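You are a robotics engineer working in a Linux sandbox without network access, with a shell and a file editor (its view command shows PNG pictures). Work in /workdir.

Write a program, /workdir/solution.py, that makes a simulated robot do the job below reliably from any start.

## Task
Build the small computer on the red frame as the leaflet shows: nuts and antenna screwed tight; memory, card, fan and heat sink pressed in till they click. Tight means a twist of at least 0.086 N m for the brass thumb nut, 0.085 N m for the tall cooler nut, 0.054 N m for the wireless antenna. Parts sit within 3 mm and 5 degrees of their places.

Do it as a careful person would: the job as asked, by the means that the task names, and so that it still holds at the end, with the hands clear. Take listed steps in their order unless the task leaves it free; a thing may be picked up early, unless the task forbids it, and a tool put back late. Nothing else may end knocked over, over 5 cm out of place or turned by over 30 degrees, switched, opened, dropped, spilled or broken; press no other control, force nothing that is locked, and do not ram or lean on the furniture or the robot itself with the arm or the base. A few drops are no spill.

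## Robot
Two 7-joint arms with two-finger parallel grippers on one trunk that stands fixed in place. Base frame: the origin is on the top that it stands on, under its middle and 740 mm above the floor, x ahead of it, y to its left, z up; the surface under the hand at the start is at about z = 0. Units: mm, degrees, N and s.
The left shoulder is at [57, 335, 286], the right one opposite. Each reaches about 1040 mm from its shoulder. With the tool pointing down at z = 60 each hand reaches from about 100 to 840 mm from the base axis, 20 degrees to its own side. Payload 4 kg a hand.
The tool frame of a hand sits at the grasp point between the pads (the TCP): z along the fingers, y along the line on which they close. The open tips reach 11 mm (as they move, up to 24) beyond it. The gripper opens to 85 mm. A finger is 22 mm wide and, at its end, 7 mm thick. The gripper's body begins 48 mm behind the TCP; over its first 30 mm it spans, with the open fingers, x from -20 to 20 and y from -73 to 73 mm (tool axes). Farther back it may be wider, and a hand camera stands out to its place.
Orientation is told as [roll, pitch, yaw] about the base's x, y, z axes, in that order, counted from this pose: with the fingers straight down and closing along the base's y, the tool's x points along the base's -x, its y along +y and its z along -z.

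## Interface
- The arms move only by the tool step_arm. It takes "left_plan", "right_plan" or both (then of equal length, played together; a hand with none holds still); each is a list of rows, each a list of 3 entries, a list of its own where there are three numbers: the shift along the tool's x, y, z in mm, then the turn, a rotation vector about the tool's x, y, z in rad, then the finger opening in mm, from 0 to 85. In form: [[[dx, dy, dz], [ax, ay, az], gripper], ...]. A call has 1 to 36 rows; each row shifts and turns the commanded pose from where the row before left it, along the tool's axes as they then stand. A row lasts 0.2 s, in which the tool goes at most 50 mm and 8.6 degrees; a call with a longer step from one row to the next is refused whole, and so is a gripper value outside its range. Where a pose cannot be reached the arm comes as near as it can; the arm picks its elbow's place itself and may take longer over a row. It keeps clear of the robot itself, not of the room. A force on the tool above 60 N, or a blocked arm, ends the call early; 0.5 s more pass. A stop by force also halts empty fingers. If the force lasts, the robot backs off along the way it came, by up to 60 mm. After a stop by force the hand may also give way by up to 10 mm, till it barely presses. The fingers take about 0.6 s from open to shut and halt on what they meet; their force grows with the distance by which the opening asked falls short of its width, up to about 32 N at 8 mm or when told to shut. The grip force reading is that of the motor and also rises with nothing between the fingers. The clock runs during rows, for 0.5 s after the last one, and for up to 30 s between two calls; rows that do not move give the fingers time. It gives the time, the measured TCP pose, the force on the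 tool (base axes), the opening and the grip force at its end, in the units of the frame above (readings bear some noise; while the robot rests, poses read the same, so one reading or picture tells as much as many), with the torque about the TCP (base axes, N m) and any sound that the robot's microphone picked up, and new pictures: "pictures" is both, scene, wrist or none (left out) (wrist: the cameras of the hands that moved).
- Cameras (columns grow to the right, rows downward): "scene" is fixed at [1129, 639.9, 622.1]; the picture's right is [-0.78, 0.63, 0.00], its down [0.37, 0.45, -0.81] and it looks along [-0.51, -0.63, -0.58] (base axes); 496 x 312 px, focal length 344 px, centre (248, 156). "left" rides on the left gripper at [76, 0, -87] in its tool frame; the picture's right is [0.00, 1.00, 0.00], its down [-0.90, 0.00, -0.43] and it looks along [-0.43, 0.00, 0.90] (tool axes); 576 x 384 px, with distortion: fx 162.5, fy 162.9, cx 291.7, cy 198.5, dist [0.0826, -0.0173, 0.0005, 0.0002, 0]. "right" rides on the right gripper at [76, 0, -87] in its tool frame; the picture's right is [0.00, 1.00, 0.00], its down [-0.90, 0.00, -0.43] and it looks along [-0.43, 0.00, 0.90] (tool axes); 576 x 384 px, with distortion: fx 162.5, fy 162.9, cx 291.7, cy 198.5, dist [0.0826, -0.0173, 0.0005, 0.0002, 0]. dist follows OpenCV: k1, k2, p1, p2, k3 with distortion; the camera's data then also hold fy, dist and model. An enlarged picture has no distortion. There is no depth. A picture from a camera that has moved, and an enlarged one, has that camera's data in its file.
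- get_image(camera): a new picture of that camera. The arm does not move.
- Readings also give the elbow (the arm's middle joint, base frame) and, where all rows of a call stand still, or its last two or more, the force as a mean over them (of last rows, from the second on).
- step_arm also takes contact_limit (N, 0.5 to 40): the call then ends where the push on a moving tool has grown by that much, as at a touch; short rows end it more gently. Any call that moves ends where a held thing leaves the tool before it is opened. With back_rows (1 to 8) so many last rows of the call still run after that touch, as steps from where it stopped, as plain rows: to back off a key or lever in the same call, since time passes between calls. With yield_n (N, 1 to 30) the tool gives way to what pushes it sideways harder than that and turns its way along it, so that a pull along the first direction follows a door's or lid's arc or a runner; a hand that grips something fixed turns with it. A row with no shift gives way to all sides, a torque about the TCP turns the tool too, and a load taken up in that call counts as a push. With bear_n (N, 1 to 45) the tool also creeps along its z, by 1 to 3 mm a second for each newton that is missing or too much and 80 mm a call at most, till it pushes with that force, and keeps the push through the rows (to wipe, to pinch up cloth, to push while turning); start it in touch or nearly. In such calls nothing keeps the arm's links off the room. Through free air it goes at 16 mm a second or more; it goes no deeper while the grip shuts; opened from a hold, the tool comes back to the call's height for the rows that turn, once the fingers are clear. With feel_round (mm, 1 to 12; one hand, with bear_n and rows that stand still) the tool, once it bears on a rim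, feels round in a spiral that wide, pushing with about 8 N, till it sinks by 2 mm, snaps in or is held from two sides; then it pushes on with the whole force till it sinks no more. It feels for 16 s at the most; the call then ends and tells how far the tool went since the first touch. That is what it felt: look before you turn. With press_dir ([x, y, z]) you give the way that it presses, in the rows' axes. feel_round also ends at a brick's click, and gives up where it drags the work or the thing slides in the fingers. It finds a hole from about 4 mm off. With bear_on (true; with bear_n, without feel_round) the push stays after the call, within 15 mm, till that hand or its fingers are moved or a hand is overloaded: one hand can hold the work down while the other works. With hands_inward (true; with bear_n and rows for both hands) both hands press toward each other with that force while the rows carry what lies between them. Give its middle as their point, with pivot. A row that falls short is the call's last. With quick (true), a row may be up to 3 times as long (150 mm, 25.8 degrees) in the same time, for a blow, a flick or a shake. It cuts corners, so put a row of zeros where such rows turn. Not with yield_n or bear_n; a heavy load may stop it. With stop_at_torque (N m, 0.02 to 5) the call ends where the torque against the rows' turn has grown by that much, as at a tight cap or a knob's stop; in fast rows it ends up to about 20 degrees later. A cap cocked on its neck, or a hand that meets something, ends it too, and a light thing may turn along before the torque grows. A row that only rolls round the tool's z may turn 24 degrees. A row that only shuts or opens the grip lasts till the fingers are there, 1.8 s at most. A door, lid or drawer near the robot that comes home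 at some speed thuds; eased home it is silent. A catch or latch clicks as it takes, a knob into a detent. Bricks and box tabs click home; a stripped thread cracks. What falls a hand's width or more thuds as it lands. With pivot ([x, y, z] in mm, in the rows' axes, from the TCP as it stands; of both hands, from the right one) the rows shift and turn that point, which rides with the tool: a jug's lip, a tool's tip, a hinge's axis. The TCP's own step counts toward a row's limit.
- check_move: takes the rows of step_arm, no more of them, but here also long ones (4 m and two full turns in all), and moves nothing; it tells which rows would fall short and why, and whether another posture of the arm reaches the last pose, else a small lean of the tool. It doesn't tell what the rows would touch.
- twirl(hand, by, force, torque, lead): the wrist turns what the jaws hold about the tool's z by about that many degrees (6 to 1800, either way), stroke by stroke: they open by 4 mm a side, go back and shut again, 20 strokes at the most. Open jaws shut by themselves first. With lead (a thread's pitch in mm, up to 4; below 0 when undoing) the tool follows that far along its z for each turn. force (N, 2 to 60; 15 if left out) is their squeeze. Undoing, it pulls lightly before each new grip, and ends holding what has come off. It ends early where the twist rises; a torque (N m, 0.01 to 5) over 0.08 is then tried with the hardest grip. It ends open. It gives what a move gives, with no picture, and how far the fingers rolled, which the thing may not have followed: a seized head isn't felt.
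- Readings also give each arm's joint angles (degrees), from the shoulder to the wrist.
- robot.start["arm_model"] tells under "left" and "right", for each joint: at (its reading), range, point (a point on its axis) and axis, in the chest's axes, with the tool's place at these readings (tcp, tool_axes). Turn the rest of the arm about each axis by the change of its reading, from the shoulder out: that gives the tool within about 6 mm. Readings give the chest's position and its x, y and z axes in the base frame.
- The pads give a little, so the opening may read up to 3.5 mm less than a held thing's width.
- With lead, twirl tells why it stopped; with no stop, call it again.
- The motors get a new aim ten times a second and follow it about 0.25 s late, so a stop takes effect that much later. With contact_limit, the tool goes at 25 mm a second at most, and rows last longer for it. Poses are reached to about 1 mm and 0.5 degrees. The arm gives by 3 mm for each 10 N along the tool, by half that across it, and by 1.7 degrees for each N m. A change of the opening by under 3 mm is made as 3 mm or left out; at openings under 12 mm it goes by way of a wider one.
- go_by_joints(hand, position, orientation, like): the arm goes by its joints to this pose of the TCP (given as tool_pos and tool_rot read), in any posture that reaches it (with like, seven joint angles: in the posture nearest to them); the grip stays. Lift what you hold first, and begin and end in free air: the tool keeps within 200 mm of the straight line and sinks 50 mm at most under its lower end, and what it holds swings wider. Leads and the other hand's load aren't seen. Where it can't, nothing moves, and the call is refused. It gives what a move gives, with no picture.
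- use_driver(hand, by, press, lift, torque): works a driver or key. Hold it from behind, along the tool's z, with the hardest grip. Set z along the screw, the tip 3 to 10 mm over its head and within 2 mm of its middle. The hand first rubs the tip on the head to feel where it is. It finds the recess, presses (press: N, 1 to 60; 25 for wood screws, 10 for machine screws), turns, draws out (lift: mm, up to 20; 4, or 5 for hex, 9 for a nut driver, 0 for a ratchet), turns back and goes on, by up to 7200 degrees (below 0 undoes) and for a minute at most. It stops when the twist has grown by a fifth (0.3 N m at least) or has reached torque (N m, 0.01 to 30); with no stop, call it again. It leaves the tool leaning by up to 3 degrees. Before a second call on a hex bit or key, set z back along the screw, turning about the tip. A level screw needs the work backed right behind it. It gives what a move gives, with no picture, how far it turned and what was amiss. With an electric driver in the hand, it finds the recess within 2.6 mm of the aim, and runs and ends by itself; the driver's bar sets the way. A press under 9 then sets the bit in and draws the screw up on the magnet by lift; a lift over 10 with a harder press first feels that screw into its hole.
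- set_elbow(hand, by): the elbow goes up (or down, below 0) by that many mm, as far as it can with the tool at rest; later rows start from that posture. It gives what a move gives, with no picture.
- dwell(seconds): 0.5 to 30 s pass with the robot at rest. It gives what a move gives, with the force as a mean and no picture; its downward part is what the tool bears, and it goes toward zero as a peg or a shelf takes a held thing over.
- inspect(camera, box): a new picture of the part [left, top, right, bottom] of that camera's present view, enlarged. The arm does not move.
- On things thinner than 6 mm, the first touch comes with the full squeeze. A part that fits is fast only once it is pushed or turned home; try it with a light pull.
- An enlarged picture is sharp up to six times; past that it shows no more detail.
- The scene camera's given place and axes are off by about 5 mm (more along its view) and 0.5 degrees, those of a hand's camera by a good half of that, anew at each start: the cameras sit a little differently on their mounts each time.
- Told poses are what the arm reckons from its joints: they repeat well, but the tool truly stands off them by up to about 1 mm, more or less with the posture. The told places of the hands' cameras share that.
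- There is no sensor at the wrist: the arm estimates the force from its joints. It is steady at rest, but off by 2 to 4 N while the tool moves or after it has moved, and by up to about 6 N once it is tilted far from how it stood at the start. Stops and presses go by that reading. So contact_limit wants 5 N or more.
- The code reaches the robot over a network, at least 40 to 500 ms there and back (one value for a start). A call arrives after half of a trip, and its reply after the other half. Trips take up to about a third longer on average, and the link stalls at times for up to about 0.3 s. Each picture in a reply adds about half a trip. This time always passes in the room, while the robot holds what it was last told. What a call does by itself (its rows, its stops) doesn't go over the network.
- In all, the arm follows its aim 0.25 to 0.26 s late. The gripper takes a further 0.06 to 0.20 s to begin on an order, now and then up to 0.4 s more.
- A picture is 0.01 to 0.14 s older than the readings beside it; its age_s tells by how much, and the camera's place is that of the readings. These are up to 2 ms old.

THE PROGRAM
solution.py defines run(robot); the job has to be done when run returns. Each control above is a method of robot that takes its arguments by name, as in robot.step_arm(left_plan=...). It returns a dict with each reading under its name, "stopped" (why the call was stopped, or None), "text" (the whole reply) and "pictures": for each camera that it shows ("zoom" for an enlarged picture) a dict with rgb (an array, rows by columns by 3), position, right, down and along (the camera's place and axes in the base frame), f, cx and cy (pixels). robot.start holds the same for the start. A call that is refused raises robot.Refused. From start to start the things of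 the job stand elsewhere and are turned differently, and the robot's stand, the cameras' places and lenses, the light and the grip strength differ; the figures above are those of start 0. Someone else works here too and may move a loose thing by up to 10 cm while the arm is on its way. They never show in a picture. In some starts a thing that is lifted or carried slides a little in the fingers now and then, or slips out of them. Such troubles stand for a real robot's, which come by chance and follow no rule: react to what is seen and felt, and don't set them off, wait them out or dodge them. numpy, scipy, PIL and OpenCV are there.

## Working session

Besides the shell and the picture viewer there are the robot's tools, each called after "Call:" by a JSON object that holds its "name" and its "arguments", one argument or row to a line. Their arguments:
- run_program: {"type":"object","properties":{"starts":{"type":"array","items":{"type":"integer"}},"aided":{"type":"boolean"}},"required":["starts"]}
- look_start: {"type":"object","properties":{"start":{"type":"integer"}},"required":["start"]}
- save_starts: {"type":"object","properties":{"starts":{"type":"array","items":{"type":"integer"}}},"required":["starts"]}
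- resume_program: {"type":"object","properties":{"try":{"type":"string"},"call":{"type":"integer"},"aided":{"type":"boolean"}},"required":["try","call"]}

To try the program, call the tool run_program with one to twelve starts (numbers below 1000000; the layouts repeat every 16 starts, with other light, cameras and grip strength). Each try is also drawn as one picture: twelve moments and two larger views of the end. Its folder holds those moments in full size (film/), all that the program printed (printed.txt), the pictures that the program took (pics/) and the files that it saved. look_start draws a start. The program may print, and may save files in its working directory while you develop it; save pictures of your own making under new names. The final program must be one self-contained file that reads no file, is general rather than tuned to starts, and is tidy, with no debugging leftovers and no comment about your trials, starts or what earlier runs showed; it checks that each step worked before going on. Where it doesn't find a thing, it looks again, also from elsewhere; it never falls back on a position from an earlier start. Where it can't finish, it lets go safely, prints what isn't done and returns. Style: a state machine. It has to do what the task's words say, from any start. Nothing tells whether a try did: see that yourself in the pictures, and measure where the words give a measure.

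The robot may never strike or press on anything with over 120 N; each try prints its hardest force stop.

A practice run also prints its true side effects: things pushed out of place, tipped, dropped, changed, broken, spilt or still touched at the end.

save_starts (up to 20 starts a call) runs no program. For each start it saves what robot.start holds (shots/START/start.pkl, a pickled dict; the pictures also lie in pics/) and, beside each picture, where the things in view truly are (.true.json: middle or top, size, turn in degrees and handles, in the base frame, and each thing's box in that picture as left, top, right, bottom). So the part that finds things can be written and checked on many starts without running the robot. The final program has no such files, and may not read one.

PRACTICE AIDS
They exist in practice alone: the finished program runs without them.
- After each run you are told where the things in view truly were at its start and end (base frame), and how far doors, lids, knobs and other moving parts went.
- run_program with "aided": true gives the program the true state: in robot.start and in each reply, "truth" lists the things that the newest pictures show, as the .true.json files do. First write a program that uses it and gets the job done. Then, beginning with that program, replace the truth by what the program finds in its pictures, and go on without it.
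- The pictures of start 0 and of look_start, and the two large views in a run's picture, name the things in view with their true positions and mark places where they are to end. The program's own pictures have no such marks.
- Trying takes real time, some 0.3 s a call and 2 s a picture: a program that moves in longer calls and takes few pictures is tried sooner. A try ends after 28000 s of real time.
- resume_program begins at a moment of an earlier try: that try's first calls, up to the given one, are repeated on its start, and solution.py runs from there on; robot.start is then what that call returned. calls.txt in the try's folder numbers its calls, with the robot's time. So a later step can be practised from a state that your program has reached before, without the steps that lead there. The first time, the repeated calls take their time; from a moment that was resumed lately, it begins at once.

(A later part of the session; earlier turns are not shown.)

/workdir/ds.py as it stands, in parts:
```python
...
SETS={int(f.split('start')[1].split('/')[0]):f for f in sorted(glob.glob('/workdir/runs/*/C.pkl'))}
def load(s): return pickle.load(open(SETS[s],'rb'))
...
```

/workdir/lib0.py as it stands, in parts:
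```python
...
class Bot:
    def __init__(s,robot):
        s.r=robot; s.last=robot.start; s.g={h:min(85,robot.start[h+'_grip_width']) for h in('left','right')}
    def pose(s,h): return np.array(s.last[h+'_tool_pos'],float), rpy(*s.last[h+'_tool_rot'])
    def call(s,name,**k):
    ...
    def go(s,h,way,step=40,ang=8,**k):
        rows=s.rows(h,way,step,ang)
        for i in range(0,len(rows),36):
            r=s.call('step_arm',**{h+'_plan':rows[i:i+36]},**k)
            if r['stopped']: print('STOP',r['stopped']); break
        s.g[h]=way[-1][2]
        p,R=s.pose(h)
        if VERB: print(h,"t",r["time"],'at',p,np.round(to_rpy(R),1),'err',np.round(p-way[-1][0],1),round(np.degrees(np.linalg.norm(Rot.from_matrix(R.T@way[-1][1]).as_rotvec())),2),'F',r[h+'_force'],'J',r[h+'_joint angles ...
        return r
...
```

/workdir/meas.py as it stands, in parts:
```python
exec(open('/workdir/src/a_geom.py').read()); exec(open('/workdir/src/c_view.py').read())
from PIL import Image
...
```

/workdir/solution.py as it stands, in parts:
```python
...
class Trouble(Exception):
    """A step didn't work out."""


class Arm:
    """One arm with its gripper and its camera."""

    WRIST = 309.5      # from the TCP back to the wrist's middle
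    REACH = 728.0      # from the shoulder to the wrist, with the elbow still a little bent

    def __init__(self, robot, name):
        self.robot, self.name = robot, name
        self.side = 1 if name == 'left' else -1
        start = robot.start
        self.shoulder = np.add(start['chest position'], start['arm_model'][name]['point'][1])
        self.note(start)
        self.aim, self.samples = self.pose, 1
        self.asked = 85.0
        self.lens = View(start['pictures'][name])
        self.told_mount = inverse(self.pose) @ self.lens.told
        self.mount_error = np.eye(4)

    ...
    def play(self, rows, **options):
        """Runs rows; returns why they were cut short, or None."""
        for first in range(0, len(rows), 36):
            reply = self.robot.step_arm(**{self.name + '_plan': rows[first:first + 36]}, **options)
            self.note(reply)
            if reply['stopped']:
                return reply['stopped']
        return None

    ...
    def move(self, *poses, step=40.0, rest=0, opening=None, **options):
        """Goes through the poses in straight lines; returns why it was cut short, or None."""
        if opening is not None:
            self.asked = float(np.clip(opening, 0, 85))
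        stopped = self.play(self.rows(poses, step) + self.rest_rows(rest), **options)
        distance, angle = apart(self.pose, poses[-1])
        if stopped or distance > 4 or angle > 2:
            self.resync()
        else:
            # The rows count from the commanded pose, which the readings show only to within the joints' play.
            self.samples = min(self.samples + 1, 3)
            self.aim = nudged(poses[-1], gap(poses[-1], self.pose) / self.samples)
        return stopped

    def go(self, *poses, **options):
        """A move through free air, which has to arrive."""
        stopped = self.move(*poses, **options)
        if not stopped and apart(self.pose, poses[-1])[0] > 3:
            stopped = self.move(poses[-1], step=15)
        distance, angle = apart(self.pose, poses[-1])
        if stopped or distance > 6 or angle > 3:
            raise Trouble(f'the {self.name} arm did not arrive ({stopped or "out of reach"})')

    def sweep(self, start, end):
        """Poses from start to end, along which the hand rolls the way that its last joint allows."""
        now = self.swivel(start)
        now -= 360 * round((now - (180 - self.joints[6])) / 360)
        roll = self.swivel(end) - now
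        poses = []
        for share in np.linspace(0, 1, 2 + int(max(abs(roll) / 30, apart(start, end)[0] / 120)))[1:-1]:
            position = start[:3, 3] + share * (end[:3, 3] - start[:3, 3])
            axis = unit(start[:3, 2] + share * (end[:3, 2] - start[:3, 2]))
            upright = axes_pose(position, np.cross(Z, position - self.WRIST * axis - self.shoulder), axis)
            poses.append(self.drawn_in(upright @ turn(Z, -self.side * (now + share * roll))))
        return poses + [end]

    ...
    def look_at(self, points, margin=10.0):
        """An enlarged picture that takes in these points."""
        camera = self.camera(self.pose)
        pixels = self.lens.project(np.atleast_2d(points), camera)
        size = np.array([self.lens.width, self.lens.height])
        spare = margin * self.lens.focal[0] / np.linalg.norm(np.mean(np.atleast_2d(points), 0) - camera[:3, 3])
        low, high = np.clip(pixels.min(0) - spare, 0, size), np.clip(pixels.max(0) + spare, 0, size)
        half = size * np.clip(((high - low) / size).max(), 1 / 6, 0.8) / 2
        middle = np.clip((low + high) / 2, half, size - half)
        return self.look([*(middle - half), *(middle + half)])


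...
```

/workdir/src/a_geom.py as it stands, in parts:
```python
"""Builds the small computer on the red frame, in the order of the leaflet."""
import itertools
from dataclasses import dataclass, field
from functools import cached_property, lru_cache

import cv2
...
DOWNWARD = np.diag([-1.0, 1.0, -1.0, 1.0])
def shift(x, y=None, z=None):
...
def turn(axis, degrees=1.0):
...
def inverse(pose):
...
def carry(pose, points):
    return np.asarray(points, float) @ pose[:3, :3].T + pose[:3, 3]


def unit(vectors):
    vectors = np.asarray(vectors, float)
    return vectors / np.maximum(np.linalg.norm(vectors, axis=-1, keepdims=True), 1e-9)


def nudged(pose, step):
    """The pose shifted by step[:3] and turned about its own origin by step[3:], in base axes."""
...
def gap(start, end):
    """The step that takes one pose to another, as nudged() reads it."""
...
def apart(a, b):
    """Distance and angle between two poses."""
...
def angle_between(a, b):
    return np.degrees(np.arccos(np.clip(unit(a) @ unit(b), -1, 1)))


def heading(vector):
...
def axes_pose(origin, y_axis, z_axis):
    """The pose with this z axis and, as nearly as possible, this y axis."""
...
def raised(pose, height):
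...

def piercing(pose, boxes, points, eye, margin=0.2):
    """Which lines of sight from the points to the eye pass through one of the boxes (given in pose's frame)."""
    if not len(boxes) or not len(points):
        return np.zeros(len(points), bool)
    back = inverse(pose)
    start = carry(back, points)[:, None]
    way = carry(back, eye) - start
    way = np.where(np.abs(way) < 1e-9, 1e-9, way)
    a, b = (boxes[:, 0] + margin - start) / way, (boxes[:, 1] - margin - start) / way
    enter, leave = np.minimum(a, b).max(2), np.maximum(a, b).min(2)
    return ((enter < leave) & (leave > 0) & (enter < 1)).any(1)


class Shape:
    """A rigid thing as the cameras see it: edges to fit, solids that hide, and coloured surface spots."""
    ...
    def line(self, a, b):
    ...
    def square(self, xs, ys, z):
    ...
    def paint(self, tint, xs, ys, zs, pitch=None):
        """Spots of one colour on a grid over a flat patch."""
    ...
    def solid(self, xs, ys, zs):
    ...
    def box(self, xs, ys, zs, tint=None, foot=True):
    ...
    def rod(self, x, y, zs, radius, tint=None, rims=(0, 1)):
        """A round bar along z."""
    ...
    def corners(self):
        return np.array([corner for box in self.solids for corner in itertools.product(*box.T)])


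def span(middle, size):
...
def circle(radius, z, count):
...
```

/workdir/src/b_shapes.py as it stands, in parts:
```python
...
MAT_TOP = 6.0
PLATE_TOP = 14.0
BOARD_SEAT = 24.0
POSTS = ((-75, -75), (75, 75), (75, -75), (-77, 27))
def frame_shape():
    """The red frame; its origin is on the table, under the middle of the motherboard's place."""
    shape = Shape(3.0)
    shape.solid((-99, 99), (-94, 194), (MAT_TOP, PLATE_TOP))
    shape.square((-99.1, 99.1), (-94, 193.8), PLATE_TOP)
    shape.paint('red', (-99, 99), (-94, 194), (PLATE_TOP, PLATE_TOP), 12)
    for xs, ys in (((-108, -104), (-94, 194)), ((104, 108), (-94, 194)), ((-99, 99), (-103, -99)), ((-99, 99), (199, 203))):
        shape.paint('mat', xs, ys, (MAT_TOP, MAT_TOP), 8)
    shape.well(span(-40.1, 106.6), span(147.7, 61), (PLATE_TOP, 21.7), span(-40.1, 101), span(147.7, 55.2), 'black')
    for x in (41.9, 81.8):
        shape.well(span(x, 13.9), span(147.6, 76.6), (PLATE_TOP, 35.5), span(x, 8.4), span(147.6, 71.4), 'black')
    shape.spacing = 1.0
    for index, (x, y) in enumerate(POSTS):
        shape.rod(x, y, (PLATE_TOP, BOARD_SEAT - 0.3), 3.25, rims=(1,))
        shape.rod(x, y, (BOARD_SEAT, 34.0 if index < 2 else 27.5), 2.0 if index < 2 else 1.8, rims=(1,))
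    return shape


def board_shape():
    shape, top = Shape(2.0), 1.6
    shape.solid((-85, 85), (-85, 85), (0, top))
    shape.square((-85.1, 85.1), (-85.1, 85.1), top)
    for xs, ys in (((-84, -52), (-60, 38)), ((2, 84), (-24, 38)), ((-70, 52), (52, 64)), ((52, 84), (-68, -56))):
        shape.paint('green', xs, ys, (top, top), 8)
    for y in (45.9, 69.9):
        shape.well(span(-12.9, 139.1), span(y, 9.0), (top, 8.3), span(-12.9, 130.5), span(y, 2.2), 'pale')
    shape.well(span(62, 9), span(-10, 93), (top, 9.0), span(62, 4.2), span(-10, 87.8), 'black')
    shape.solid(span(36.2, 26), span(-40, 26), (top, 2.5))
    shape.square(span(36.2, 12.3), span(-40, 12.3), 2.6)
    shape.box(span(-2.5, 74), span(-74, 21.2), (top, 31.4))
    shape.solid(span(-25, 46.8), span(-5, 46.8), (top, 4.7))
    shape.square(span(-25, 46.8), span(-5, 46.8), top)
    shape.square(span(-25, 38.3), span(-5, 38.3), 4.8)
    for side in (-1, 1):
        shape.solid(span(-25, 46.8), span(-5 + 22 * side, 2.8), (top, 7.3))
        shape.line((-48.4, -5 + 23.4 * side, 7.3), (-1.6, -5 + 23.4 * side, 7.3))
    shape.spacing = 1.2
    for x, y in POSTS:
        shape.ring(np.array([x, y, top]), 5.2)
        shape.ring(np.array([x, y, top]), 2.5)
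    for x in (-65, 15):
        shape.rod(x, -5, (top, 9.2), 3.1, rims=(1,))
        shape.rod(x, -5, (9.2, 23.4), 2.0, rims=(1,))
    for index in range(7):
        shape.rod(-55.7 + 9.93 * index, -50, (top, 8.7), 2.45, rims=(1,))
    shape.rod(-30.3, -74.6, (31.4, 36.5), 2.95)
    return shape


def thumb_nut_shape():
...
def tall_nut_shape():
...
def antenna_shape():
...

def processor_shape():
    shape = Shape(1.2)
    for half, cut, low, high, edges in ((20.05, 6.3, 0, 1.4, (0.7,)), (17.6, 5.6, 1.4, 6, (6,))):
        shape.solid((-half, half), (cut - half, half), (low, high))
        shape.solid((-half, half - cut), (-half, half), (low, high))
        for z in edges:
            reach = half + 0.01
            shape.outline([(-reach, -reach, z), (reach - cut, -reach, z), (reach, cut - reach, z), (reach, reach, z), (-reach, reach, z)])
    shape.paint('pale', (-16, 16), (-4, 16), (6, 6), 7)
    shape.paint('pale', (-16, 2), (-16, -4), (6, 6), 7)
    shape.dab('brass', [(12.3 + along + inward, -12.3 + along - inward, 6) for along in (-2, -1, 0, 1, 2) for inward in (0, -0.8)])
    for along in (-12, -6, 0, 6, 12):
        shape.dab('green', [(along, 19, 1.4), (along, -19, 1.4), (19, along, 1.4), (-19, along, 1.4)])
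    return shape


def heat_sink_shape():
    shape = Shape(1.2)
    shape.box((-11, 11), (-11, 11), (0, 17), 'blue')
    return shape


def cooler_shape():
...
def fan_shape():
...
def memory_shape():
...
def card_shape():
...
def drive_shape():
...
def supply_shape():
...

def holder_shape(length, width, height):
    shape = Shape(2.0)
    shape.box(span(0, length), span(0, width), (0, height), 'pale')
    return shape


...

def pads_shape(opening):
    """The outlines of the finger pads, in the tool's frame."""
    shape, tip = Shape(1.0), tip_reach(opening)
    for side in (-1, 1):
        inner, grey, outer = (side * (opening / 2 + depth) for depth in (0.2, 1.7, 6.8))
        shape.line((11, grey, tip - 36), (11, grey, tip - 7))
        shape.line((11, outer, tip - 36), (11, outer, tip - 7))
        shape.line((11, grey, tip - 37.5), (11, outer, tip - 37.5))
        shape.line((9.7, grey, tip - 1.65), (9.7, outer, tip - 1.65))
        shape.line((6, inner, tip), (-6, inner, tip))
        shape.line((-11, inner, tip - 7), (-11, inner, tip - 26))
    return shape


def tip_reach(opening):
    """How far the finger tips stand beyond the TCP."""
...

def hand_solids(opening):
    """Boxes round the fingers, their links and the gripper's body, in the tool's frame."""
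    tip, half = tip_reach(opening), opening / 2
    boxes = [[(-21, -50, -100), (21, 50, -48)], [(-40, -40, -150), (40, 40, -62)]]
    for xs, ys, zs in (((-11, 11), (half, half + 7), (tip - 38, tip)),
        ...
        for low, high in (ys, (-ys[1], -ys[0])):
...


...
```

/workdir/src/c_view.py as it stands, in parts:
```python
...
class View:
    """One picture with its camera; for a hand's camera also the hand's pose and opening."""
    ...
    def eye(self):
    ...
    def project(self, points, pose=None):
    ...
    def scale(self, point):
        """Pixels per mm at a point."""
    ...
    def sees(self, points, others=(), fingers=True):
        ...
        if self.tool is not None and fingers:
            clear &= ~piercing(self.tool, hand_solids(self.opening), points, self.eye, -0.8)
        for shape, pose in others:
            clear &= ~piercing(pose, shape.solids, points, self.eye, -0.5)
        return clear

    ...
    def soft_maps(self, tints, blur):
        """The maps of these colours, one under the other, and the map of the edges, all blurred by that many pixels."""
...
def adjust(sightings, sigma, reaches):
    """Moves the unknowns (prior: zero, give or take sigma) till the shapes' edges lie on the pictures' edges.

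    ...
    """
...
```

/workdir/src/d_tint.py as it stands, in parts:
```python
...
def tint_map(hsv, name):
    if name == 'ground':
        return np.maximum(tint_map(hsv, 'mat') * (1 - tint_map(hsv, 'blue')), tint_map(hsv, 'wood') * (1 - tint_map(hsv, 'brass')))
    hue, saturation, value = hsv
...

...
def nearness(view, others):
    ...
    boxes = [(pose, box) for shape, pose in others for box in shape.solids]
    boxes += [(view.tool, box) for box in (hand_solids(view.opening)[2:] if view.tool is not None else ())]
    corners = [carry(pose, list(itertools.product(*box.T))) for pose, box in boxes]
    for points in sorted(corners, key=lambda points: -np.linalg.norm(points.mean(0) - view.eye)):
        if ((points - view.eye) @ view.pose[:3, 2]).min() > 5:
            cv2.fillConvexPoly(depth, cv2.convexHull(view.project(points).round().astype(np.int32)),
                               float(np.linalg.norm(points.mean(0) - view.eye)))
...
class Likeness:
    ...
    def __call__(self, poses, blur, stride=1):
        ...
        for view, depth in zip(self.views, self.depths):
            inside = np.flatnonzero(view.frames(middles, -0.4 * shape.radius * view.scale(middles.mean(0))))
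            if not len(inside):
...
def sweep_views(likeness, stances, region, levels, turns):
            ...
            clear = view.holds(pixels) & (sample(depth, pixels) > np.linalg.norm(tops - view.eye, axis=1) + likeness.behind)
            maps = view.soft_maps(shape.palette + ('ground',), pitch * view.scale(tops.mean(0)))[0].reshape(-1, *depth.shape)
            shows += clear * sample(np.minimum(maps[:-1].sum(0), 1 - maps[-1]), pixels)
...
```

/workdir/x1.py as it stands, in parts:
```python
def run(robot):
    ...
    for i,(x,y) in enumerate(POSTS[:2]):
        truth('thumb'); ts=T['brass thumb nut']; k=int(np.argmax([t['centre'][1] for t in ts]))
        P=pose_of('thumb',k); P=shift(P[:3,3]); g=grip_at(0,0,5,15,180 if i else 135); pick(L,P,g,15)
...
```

View /workdir/v/a.png

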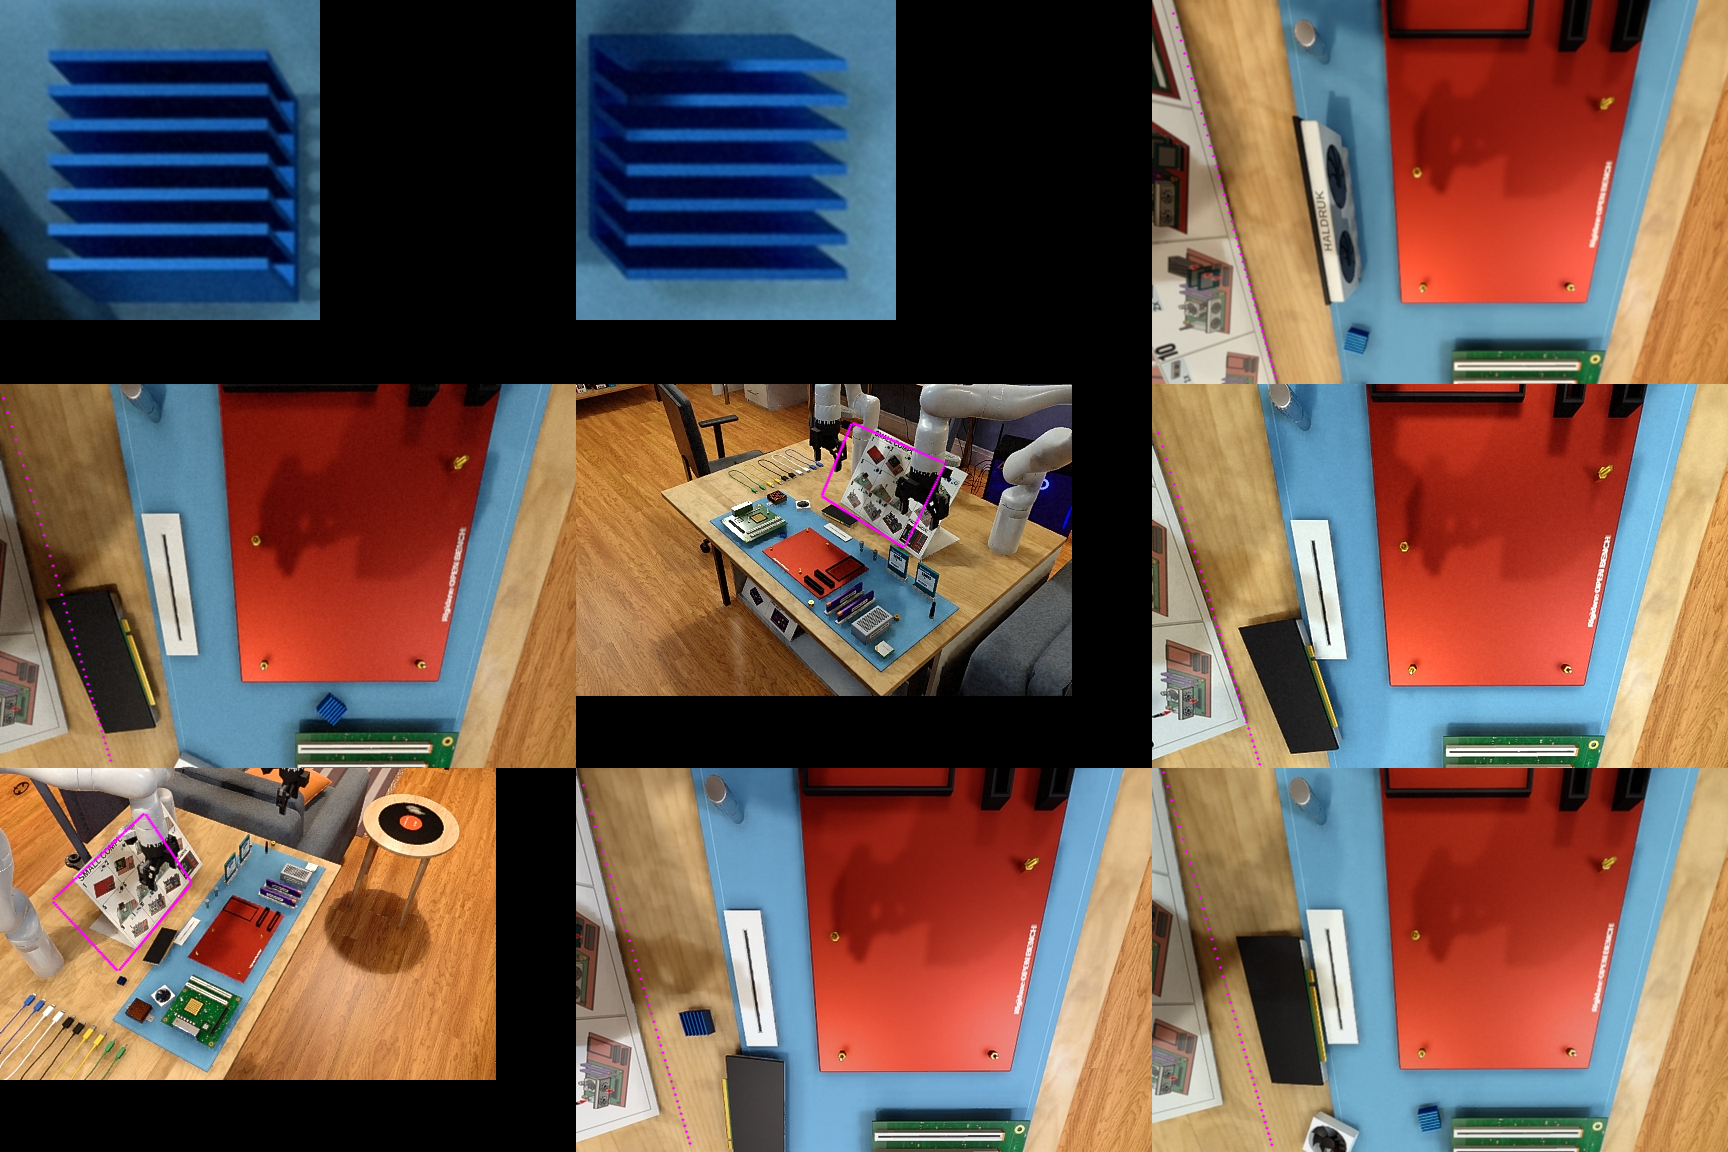

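```bash
cd /workdir; cp -r src src_old; python3 - <<'E'
import re
def sub(f,a,b):
    s=open(f).read(); assert s.count(a)==1,(f,a,s.count(a)); open(f,'w').write(s.replace(a,b))
g='src/a_geom.py'
sub(g,"import itertools\nfrom dataclasses import dataclass, field\n","import itertools\nimport re\nfrom dataclasses import dataclass, field\n")
sub(g,"""    return np.degrees(np.arccos(np.clip(unit(a) @ unit(b), -1, 1)))
""","""    return np.degrees(np.arccos(np.clip(dot(unit(a), unit(b)), -1, 1)))


def angle_about(axis, a, b):
    \"\"\"The turn about the axis that takes a to b, both being square to it.\"\"\"
    return np.degrees(np.arctan2(dot(np.cross(a, b), axis), dot(a, b)))
""")
sub(g,"def unit(vectors):","def dot(a, b):\n    return (a * b).sum(-1)\n\n\ndef unit(vectors):")
sub(g,"""    return np.asarray(points, float) @ pose[:3, :3].T + pose[:3, 3]
""","""    \"\"\"The points as one pose, or each of many, places them.\"\"\"
    origin = pose[..., :3, 3]
    return np.asarray(points, float) @ pose[..., :3, :3].swapaxes(-1, -2) + (origin[..., None, :] if np.ndim(points) > 1 else origin)
""")
sub(g,"def piercing(",'''def laid_level(pose):
    """The pose, tipped by as little as makes one of its axes upright."""
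    axis = pose[:3, np.abs(pose[2, :3]).argmax()]
    axis = axis * np.sign(axis[2])
    return nudged(pose, np.r_[0, 0, 0, angle_between(axis, Z) * unit(np.cross(axis, Z))])


def box_corners(box):
    return np.array(list(itertools.product(*np.transpose(box))))


def skin(boxes, pitch):
    """Points on the faces of the boxes, no farther apart than the pitch."""
    points = []
    for low, high in boxes:
        grid = np.array(list(itertools.product(*(np.linspace(a, b, 1 + int(np.ceil((b - a) / pitch))) for a, b in zip(low, high)))))
        points.append(grid[((grid == low) | (grid == high)).any(1)])
    return np.vstack(points)


def within(points, boxes, margin=0.0):
    """For each set of points, whether one of them lies in one of the boxes."""
    hit = np.zeros(points.shape[:-2], bool)
    for low, high in boxes:
        hit |= ((points > low - margin) & (points < high + margin)).all(-1).any(-1)
    return hit


def piercing(''')
sub(g,"""        return np.array([corner for box in self.solids for corner in itertools.product(*box.T)])
""","""        return np.vstack([box_corners(box) for box in self.solids])

    def heights(self, pose):
        \"\"\"The levels of its lowest and its highest point.\"\"\"
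        levels = carry(pose, self.corners)[:, 2]
        return levels.min(), levels.max()

    def rested(self, pose, level):
        return raised(pose, level - self.heights(pose)[0])
""")
b='src/b_shapes.py'
sub(b,"    shape.solid(span(36.2, 26), span(-40, 26), (top, 2.5))\n","    for side in (-1, 1):\n        shape.solid(span(36.2 + 13 * side, 2.6), span(-40, 28.6), (top, 5.0))\n        shape.solid(span(36.2, 28.6), span(-40 + 13 * side, 2.6), (top, 5.0))\n")
sub(b,"        shape.rod(x, -5, (9.2, 23.4), 2.0, rims=(1,))\n","        shape.rod(x, -5, (9.2, 23.4), 2.0, rims=(1,))\n        shape.solid(span(x, 2), span(-5, 2), (23, 26))\n")
sub(b,"""    shape.box((-11, 11), (-11, 11), (0, 17), 'blue')
""","""    shape.solid((-11, 11), (-11, 11), (0, 17))
    shape.square((-11, 11), (-11, 11), 0)
    for y in np.linspace(-10.45, 10.45, 7):
        shape.square((-11, 11), span(y, 1.1), 17)
    for side in (-1, 1):
        for x in (-11, 11):
            shape.line((x, 11 * side, 0), (x, 11 * side, 17))
        shape.paint('blue', (-11, 11), (11 * side,) * 2, (0, 17))
        shape.paint('blue', (11 * side,) * 2, (-11, 11), (0, 17))
    for z in (0, 17):
        shape.paint('blue', (-11, 11), (-11, 11), (z, z))
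""")
s=open(b).read()
i=s.index("def holder_shape"); j=s.index("def pads_shape")
s=s[:i]+'''def holder_shape(length, width, height, floor=0.0):
    shape = Shape(2.0)
    shape.box(span(0, length), span(0, width), (floor, floor + height), 'pale')
    return shape


def mat_shape():
    shape, xs, ys = Shape(8.0), span(0, 310), span(0, 850)
    shape.solid(xs, ys, (0, MAT_TOP))
    shape.square(xs, ys, MAT_TOP)
    for side in (-1, 1):
        shape.paint('mat', span(150 * side, 2), ys, (MAT_TOP, MAT_TOP))
        shape.paint('mat', xs, span(420 * side, 2), (MAT_TOP, MAT_TOP))
    return shape


def leaflet_shapes():
    """The leaflet's lower margin, by which it is found, and the whole leaning sheet."""
    margin, sheet, slope = Shape(5.0), Shape(), np.array([-0.5, 0, 0.866])
    margin.solid((-12, 0), (-210, 210), (-1, 0))
    margin.line((0, -210, 0), (0, 210, 0))
    margin.paint('pale', (-5, -5), (-208, 208), (0, 0), 8)
    for y in (-210, 210):
        for _ in range(4):
            margin.line((0, y, 0), (0, y, 0) + 40 * slope)
    for along in np.arange(9, 298, 9):
        sheet.solid((-150, (along - 9) * slope[0]), (-210, 210), ((along - 9) * slope[2], along * slope[2]))
    return margin, sheet


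'''+s[j:]
i=s.index("def hand_solids")
s=s[:i]+'''def finger_solids(opening, squeezed=None):
    """Boxes round the fingers and round their links, in the tool's frame, over the way from opening to squeezed."""
    squeezed = opening if squeezed is None else squeezed
    tip, inner, half = tip_reach(squeezed), squeezed / 2, opening / 2
    fingers = (((-11, 11), (inner, half + 7), (tip - 38, tip)),
               ((-8, 8), (half + 6, half + 11), (tip - 14, tip - 5)),
               ((-8, 8), (half + 6, half + 14), (tip - 38, tip - 14)))
    links = (((-14, 14), (half + 3, half + 24), (tip - 55, tip - 33)),
             ((-20, 20), (max(half - 20, 3), max(half + 28, 55)), (-70, tip - 48)))
    return [np.array([[(xs[0], low, zs[0]), (xs[1], high, zs[1])] for xs, ys, zs in group for low, high in (ys, (-ys[1], -ys[0]))])
            for group in (fingers, links)]


PALM = np.array([[(-21, -58, -100), (21, 58, -48)], [(-33, -26, -100), (33, 26, -62)],
                 [(-57, -16, -116), (-33, 16, -86)], [(60, -13, -120), (100, 13, -82)]], float)
CUFF = np.array([[(-43, -25, -350), (43, 25, -84)], [(-25, -43, -350), (25, 43, -84)], [(38, -47, -168), (80, 47, -118)]], float)


def hand_solids(opening):
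    return np.vstack([*finger_solids(opening), PALM, CUFF])


@lru_cache(None)
def hand_skin(opening, squeezed):
    """Points on the hand, in groups, each with how far a thing between its points may be from the nearest."""
    fingers, links = finger_solids(opening, squeezed)
    return (skin(fingers, 4.5), 1.2), (skin(np.vstack([links, PALM]), 13), 6.0), (skin(CUFF, 32), 14.0)


FRAME, BOARD, MAT = frame_shape(), board_shape(), mat_shape()
LEAFLET_MARGIN, LEAFLET = leaflet_shapes()
CARD_HOLDER = holder_shape(30.5, 114, 7.3)
'''
open(b,'w').write(s)
c='src/c_view.py'
sub(c,"""            clear &= ~piercing(self.tool, hand_solids(self.opening), points, self.eye, -0.8)
        for shape, pose in others:
            clear &= ~piercing(pose, shape.solids, points, self.eye, -0.5)
""","""            clear[clear] = ~piercing(self.tool, np.vstack(finger_solids(self.opening)), points[clear], self.eye, -0.8)
        for shape, pose in others:
            clear[clear] = ~piercing(pose, shape.solids, points[clear], self.eye, -0.3)
""")
d='src/d_tint.py'
sub(d,"hand_solids(view.opening)[2:] if","np.vstack(finger_solids(view.opening)) if")
sub(d,"carry(pose, list(itertools.product(*box.T)))","carry(pose, box_corners(box))")
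sub(d,"""        if ((points - view.eye) @ view.pose[:3, 2]).min() > 5:
            cv2.fillConvexPoly(depth, cv2.convexHull(view.project(points).round().astype(np.int32)),""","""        if ((points - view.eye) @ view.pose[:3, 2]).min() > 5:
            cv2.fillConvexPoly(depth, cv2.convexHull(view.project(points).round().astype(np.int32)),""")
sub(d,"-0.4 * shape.radius * view.scale","-0.9 * shape.radius * view.scale")
sub(d,"    if name == 'ground':\n","    if name == 'any':\n        return np.full(hsv[0].shape, 0.8, np.float32)\n    if name == 'ground':\n")
sub(d,"view.soft_maps(shape.palette + ('ground',), pitch * view.scale(tops.mean(0)))","view.soft_maps(shape.palette + ('ground',), pitch * view.scale(tops.mean(0)))")
E
cat > src/e_arm.py <<'E'


# --------------------------------------------------------------------------
# The arms.
# --------------------------------------------------------------------------

class Trouble(Exception):
    """A step didn't work out."""


class Dropped(Trouble):
    """The held thing is no longer between the fingers."""


class Arm:
    """One arm with its gripper and its camera."""

    UPPER, FORE, WRIST = 420.8, 314.4, 309.5    # shoulder to elbow, elbow to wrist, wrist to TCP
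    REACH = 728.0                               # shoulder to wrist, with the elbow still a little bent
    GIVE = 0.3                                  # mm for each newton along the tool

    def __init__(self, robot, name):
        self.robot, self.name = robot, name
        self.side = 1 if name == 'left' else -1
        start = robot.start
        self.shoulder = np.add(start['chest position'], start['arm_model'][name]['point'][1])
        self.heard = []
        self.note(start)
        self.resync()
        self.asked = 85.0
        self.lens = View(start['pictures'][name])
        self.told_mount = inverse(self.pose) @ self.lens.told
        self.mount_error = np.eye(4)
        self.rest_pose = self.posed((430, 470 * self.side, 330), -Z, -70 * self.side)

    # -- readings

    def note(self, reply):
        position, angles = reply[self.name + '_tool_pos'], reply[self.name + '_tool_rot']
        self.pose = shift(position)
        self.pose[:3, :3] = Rotation.from_euler('xyz', angles, degrees=True).as_matrix() @ DOWNWARD[:3, :3]
        self.opening = reply[self.name + '_grip_width']
        self.force = np.array(reply[self.name + '_force'])
        self.roll = self.side * reply[self.name + '_joint angles'][6]
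        self.time, self.said = reply['time'], reply['text']
        self.heard += re.findall(r'heard: (.*)', self.said)

    def resync(self):
        self.aim, self.samples = self.pose, 1

    # -- reach

    def limbs(self, poses):
        """Where the elbow, held up, and the wrist are."""
        wrist = poses[..., :3, 3] - self.WRIST * poses[..., :3, 2]
        stretch = np.linalg.norm(wrist - self.shoulder, axis=-1, keepdims=True)
        way = (wrist - self.shoulder) / stretch
        along = np.minimum((stretch ** 2 + self.FORE ** 2 - self.UPPER ** 2) / (2 * stretch), self.FORE)
        return wrist - along * way + np.sqrt(np.maximum(self.FORE ** 2 - along ** 2, 0)) * unit(Z - way[..., 2:] * way), wrist

    def posture(self, poses):
        """The wrist's distance from the shoulder and the angles of its three joints; at a roll of 0 the camera is outermost."""
        elbow, wrist = self.limbs(poses)
        forearm, axis = unit(wrist - elbow), poses[..., :3, 2]
        hinge = unit(np.cross(forearm, axis))
        return (np.linalg.norm(wrist - self.shoulder, axis=-1), angle_about(forearm, unit(np.cross(Z, wrist - self.shoulder)), hinge),
                angle_between(forearm, axis), angle_about(axis, hinge, -poses[..., :3, 1]))

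    def effort(self, poses, lift=0.0):
        """How awkward these poses are; infinite where the arm can't take them or rise from them by the lift."""
        stretch, twist, bend, roll = self.posture(raised(poses, lift))
        elbow, wrist = self.limbs(poses)
        able = ((stretch > 330) & (stretch <= self.REACH) & (np.abs(twist) < 110) & (bend > 18) & (bend < 110) & (np.abs(roll) < 150)
                & (self.side * wrist[..., 1] > -290) & (self.side * poses[..., 1, 3] > -380))
        excess = [(stretch - 700) / 40, (np.abs(roll) - 100) / 50, (40 - bend) / 25, (np.abs(twist) - 70) / 40]
        return np.where(able, (np.maximum(excess, 0) ** 2).sum(0), np.inf)

    def posed(self, position, axis, roll):
        pose = axes_pose(position, np.cross(axis, np.subtract(position, self.shoulder)), axis)
        return pose @ turn(Z, roll - self.posture(pose)[3])

    def within_reach(self, pose, limit=REACH - 2):
        """The pose, leaning outward about the TCP as far as is needed to reach it."""
        hinge = unit(np.cross(pose[:3, 3] - self.shoulder, Z))
        leaning = np.array([nudged(pose, np.r_[0, 0, 0, lean * hinge]) for lean in np.arange(0, 50, 0.5)])
        return leaning[np.argmin(np.maximum(self.posture(leaning)[0], limit))]

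    def sweep(self, start, end):
        """Poses from start to end, along which the hand rolls the way that its last joint allows."""
        first, last = self.posture(start)[3], self.posture(end)[3]
        first -= 360 * round((first - self.roll) / 360)
        count = 1 + int(max(abs(last - first) / 16, apart(start, end)[0] / 45))
        poses = []
        for share in np.arange(1, count) / count:
            between = start + share * (end - start)
            poses.append(self.within_reach(self.posed(between[:3, 3], unit(between[:3, 2]), first + share * (last - first))))
        return poses + [end]

    # -- moves

    def rows(self, poses, step):
        rows, here = [], self.aim
        for goal in poses:
            distance, angle = apart(here, goal)
            count = max(1, int(np.ceil(max(distance / step, angle / 8.4))))
            stride = gap(here, goal) / count
            for _ in range(count):
                axes = here[:3, :3].T
                rows.append([(axes @ stride[:3]).tolist(), np.radians(axes @ stride[3:]).tolist(), self.asked])
                here = nudged(here, stride)
        return rows

    def rest_rows(self, count):
        return [[[0, 0, 0], [0, 0, 0], self.asked]] * count

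    def roll_rows(self, degrees, advance=0.0):
        count = max(1, int(np.ceil(abs(degrees) / 23.5)))
        return [[[0, 0, advance / count], [0, 0, np.radians(degrees / count)], self.asked]] * count

    def play(self, rows, **options):
        """Runs rows; returns why they were cut short, or None."""
        for first in range(0, len(rows), 36):
            reply = self.robot.step_arm(**{self.name + '_plan': rows[first:first + 36]}, **options)
            self.note(reply)
            if reply['stopped']:
                self.resync()
                if 'left the tool' in reply['stopped']:
                    raise Dropped('it slipped out of the fingers')
                return reply['stopped']
        return None

    def move(self, *poses, step=46.0, rest=0, **options):
        """Goes through the poses in straight lines; returns why it was cut short, or None."""
        stopped = self.play(self.rows(poses, step) + self.rest_rows(rest), **options)
        distance, angle = apart(self.pose, poses[-1])
        if stopped or distance > 3 or angle > 2:
            self.resync()
        else:
            # The rows count from the commanded pose, which the readings show only to within the joints' play.
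            self.samples = min(self.samples + 1, 3)
            self.aim = nudged(poses[-1], gap(poses[-1], self.pose) / self.samples)
        return stopped

    def go(self, *poses, **options):
        """A move through free air, which has to arrive."""
        stopped = self.move(*poses, **options)
        if not stopped and 3 < apart(self.pose, poses[-1])[0] < 30:
            stopped = self.move(poses[-1], step=15, rest=2)
        distance, angle = apart(self.pose, poses[-1])
        if stopped or distance > 6 or angle > 4:
            raise Trouble(f'the {self.name} arm did not arrive ({stopped or "out of reach"})')

    def creep(self, goal):
        """Goes slowly till it arrives or touches something; returns the way that is left."""
        for limit in (7, 10):
            if not self.move(goal, step=4.5, contact_limit=limit) or apart(self.pose, goal)[0] < 1.5:
                break
        return apart(self.pose, goal)[0]

    def bear(self, force, rows=8, **options):
        """Presses straight down."""
        stopped = self.play(self.rest_rows(rows), bear_n=force, press_dir=(-self.pose[2, :3]).tolist(), **options)
        self.resync()
        if not stopped:
            self.aim = raised(self.pose, -self.GIVE * force)

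    def ease(self):
        """Takes the push off."""
        self.move(self.pose, step=3)

    def grip(self, opening):
        self.asked = float(np.clip(opening, 0, 85))
        self.play(self.rest_rows(3))

    def twirl(self, **options):
        reply = self.robot.twirl(hand=self.name, **options)
        self.note(reply)
        self.resync()
        self.asked = min(self.opening, 85.0)
        return reply['stopped']

    def unwind(self):
        """Goes by the joints to a plain posture, elbow up, at the arm's own side."""
        goal = self.posed((450, 400 * self.side, 320), -Z, 90 * self.side)
        angles = Rotation.from_matrix(goal[:3, :3] @ DOWNWARD[:3, :3]).as_euler('xyz', degrees=True)
        like = [-self.side * heading(goal[:3, 3] - self.shoulder), 10, 0, 90, 0, 80, 90]
        try:
            self.note(self.robot.go_by_joints(hand=self.name, position=goal[:3, 3].tolist(), orientation=angles.tolist(), like=like))
            self.resync()
        except self.robot.Refused:
            self.go(*self.sweep(self.aim, goal))

    # -- pictures

    def view_of(self, picture):
        view = View(picture, self.mount_error, opening=self.opening)
        view.tool = view.told @ inverse(self.told_mount)
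        return view

    def look(self, box):
        return self.view_of(self.robot.inspect(camera=self.name, box=[round(v) for v in box])['pictures']['zoom'])

    def look_at(self, points, margin=10.0):
        """An enlarged picture that takes in these points."""
        camera = self.pose @ self.told_mount @ self.mount_error
        pixels = self.lens.project(np.atleast_2d(points), camera)
        size = np.array([self.lens.width, self.lens.height])
        spare = margin * self.lens.focal[0] / np.linalg.norm(np.mean(np.atleast_2d(points), 0) - camera[:3, 3])
        low, high = np.clip(pixels.min(0) - spare, 0, size), np.clip(pixels.max(0) + spare, 0, size)
        half = size * np.clip(((high - low) / size).max(), 1 / 6, 0.8) / 2
        middle = np.clip((low + high) / 2, half, size - half)
        return self.look([*(middle - half), *(middle + half)])
E
rm src/f_setup.py
cat > src/f_kinds.py <<'E'


# --------------------------------------------------------------------------
# The parts, the ways to hold them, and the leaflet's steps.
# --------------------------------------------------------------------------

UPRIGHT = np.eye(4)
ON_SIDES = (turn(X, 90), turn(X, -90), turn(Y, 90), turn(Y, -90))
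UPSIDE_DOWN = turn(X, 180)


@dataclass
class Grips:
    """Poses of the tool in a part's frame, with the widths that they span and how poor a hold each gives."""
    poses: np.ndarray
    widths: np.ndarray
    costs: np.ndarray

    def __getitem__(self, chosen):
        chosen = np.atleast_1d(chosen)
        return Grips(self.poses[chosen], self.widths[chosen], self.costs[chosen])

    def __len__(self):
        return len(self.poses)


def slack(width, extra=8.0):
    """The opening with which the fingers pass by a part of this width."""
    return float(np.clip(width + extra, 14, 85))


@dataclass
class Pinch:
    """Two opposite faces of a box on a part, and places between them for the finger tips."""
    axis: int
    box: tuple
    tips: tuple
    step: float = 5.0

    def grips(self, shape):
        low, high = np.transpose(self.box)
        closing, width = np.eye(3)[self.axis], high[self.axis] - low[self.axis]
        first = np.eye(3)[(self.axis + 1) % 3]
        tips = list(self.tips)
        tips.insert(self.axis, [(low + high)[self.axis] / 2])
        poses = np.array([axes_pose(tip, closing, carry(turn(closing, angle), first)) @ shift(0, 0, -tip_reach(width))
                          for tip in itertools.product(*tips) for angle in np.arange(0, 360, self.step)])

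        size = np.delete(high - low, self.axis)
        counts = np.insert(np.clip(size // 1.5, 8, 40).astype(int), self.axis, 1)
        face = list(itertools.product(*(np.linspace(a, b, 2 * count + 1)[1::2] for a, b, count in zip(low, high, counts))))
        x, _, z = np.moveaxis(carry(inverse(poses), face), -1, 0)
        covered = (np.abs(x) < 11) & (np.abs(z - tip_reach(width) + 19) < 18.2)
        share = np.minimum(covered.mean(1) * size.prod() / min(0.8 * size.prod(), 15 * min(size.min(), 18)), 1)
        poses, share = poses[share > 0.45], share[share > 0.45]

        hand = np.vstack([points for points, _ in hand_skin(width + 1, width + 1)])
        free = ~within(carry(poses, hand), shape.solids)
        free &= ~within(carry(inverse(poses), shape.points[::3]), hand_solids(slack(width))[6:], 3)
        poses, share = poses[free], share[free]
        costs = 5 * (1 - share) ** 2 + np.abs(carry(inverse(poses), shape.middle)[:, 0]) / 25
        return np.concatenate([poses, poses @ turn(Z, 180)]), np.full(2 * len(poses), width), np.tile(costs, 2)


@dataclass(eq=False)
class Kind:
    name: str
    shape: Shape
    turns: int                          # in so many places round its z it looks the same; 0: in all
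    pinches: tuple
    rests: tuple = (UPRIGHT,)           # the stances in which it stays where it is put down
    levels: tuple = (MAT_TOP / 2,)      # about how high its foot may be at the start
    holder: Shape = None                # what it stands in or on at the start

    @cached_property
    def grips(self):
        return Grips(*(np.concatenate(column) for column in zip(*(pinch.grips(self.shape) for pinch in self.pinches))))

    @property
    def stances(self):
        """All the ways in which it can lie."""
        sides = {0: ON_SIDES[:1], 1: ON_SIDES, 2: ON_SIDES[::2], 4: ON_SIDES[:1]}[self.turns]
        return (UPRIGHT, UPSIDE_DOWN) + sides

    def twins(self, pose, count=24):
        """The poses that can't be told from this one."""
        if self.turns:
            return np.array([pose @ turn(Z, 360 * k / self.turns) for k in range(self.turns)])
        return np.array([pose @ turn(Z, heading(pose[2]) + 360 * k / count) for k in range(count)])

    def offset(self, pose, place):
        """How far a pose is from a place: sideways, upward, and in degrees."""
        step = carry(inverse(place), carry(pose, self.shape.middle * (1, 1, 0))) - self.shape.middle * (1, 1, 0)
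        angle = min(apart(twin, place)[1] for twin in self.twins(pose)) if self.turns else angle_between(pose[:3, 2], place[:3, 2])
        return np.linalg.norm(step[:2]), step[2], angle


def barrel(radius, zs, tips):
    """The pinch across a round part."""
    return Pinch(1, ((-1, 1), (-radius, radius), zs), (np.arange(-4.5, 5, 1.5), tips))


LYING = (UPRIGHT, turn(Y, 90))
MOTHERBOARD = Kind('motherboard', BOARD, 1, (
    Pinch(1, (span(-2.5, 74), span(-74, 22), (1.6, 31.4)), ((0,), (11,))),), levels=(26,), holder=holder_shape(160, 130, 20, -20))
THUMB_NUT = Kind('brass thumb nut', thumb_nut_shape(), 0, (barrel(7.4, (4, 16), (3.5, 5, 6.5, 8, 9.5)),), LYING, (0, MAT_TOP))
HEAT_SINK = Kind('heat sink', heat_sink_shape(), 2, tuple(
    Pinch(axis, ((-11, 11), (-11, 11), (0, 17)), ((-6, -3, 0, 3, 6), (3, 5, 7, 9, 11))) for axis in (0, 1)))
PROCESSOR = Kind('processor', processor_shape(), 1, tuple(
    Pinch(axis, ((-half, half), (-half, half), zs), ((0,), tips))
    for axis in (0, 1) for half, zs, tips in ((17.5, (1.4, 6), (1.5, 2.5)), (20, (0, 1.4), (-3, 4)))),
    levels=(MAT_TOP / 2, 16), holder=holder_shape(30, 30, 10, -10))
COOLER = Kind('cooler', cooler_shape(), 2, (
    Pinch(1, ((-27, 27), (-27, 27), (0, 26)), ((-12, 0, 12), (6, 10, 14, 18))),
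    Pinch(2, ((-27, 27), (-27, 27), (0, 26)), ((0,), (-10, 10)), 15)))
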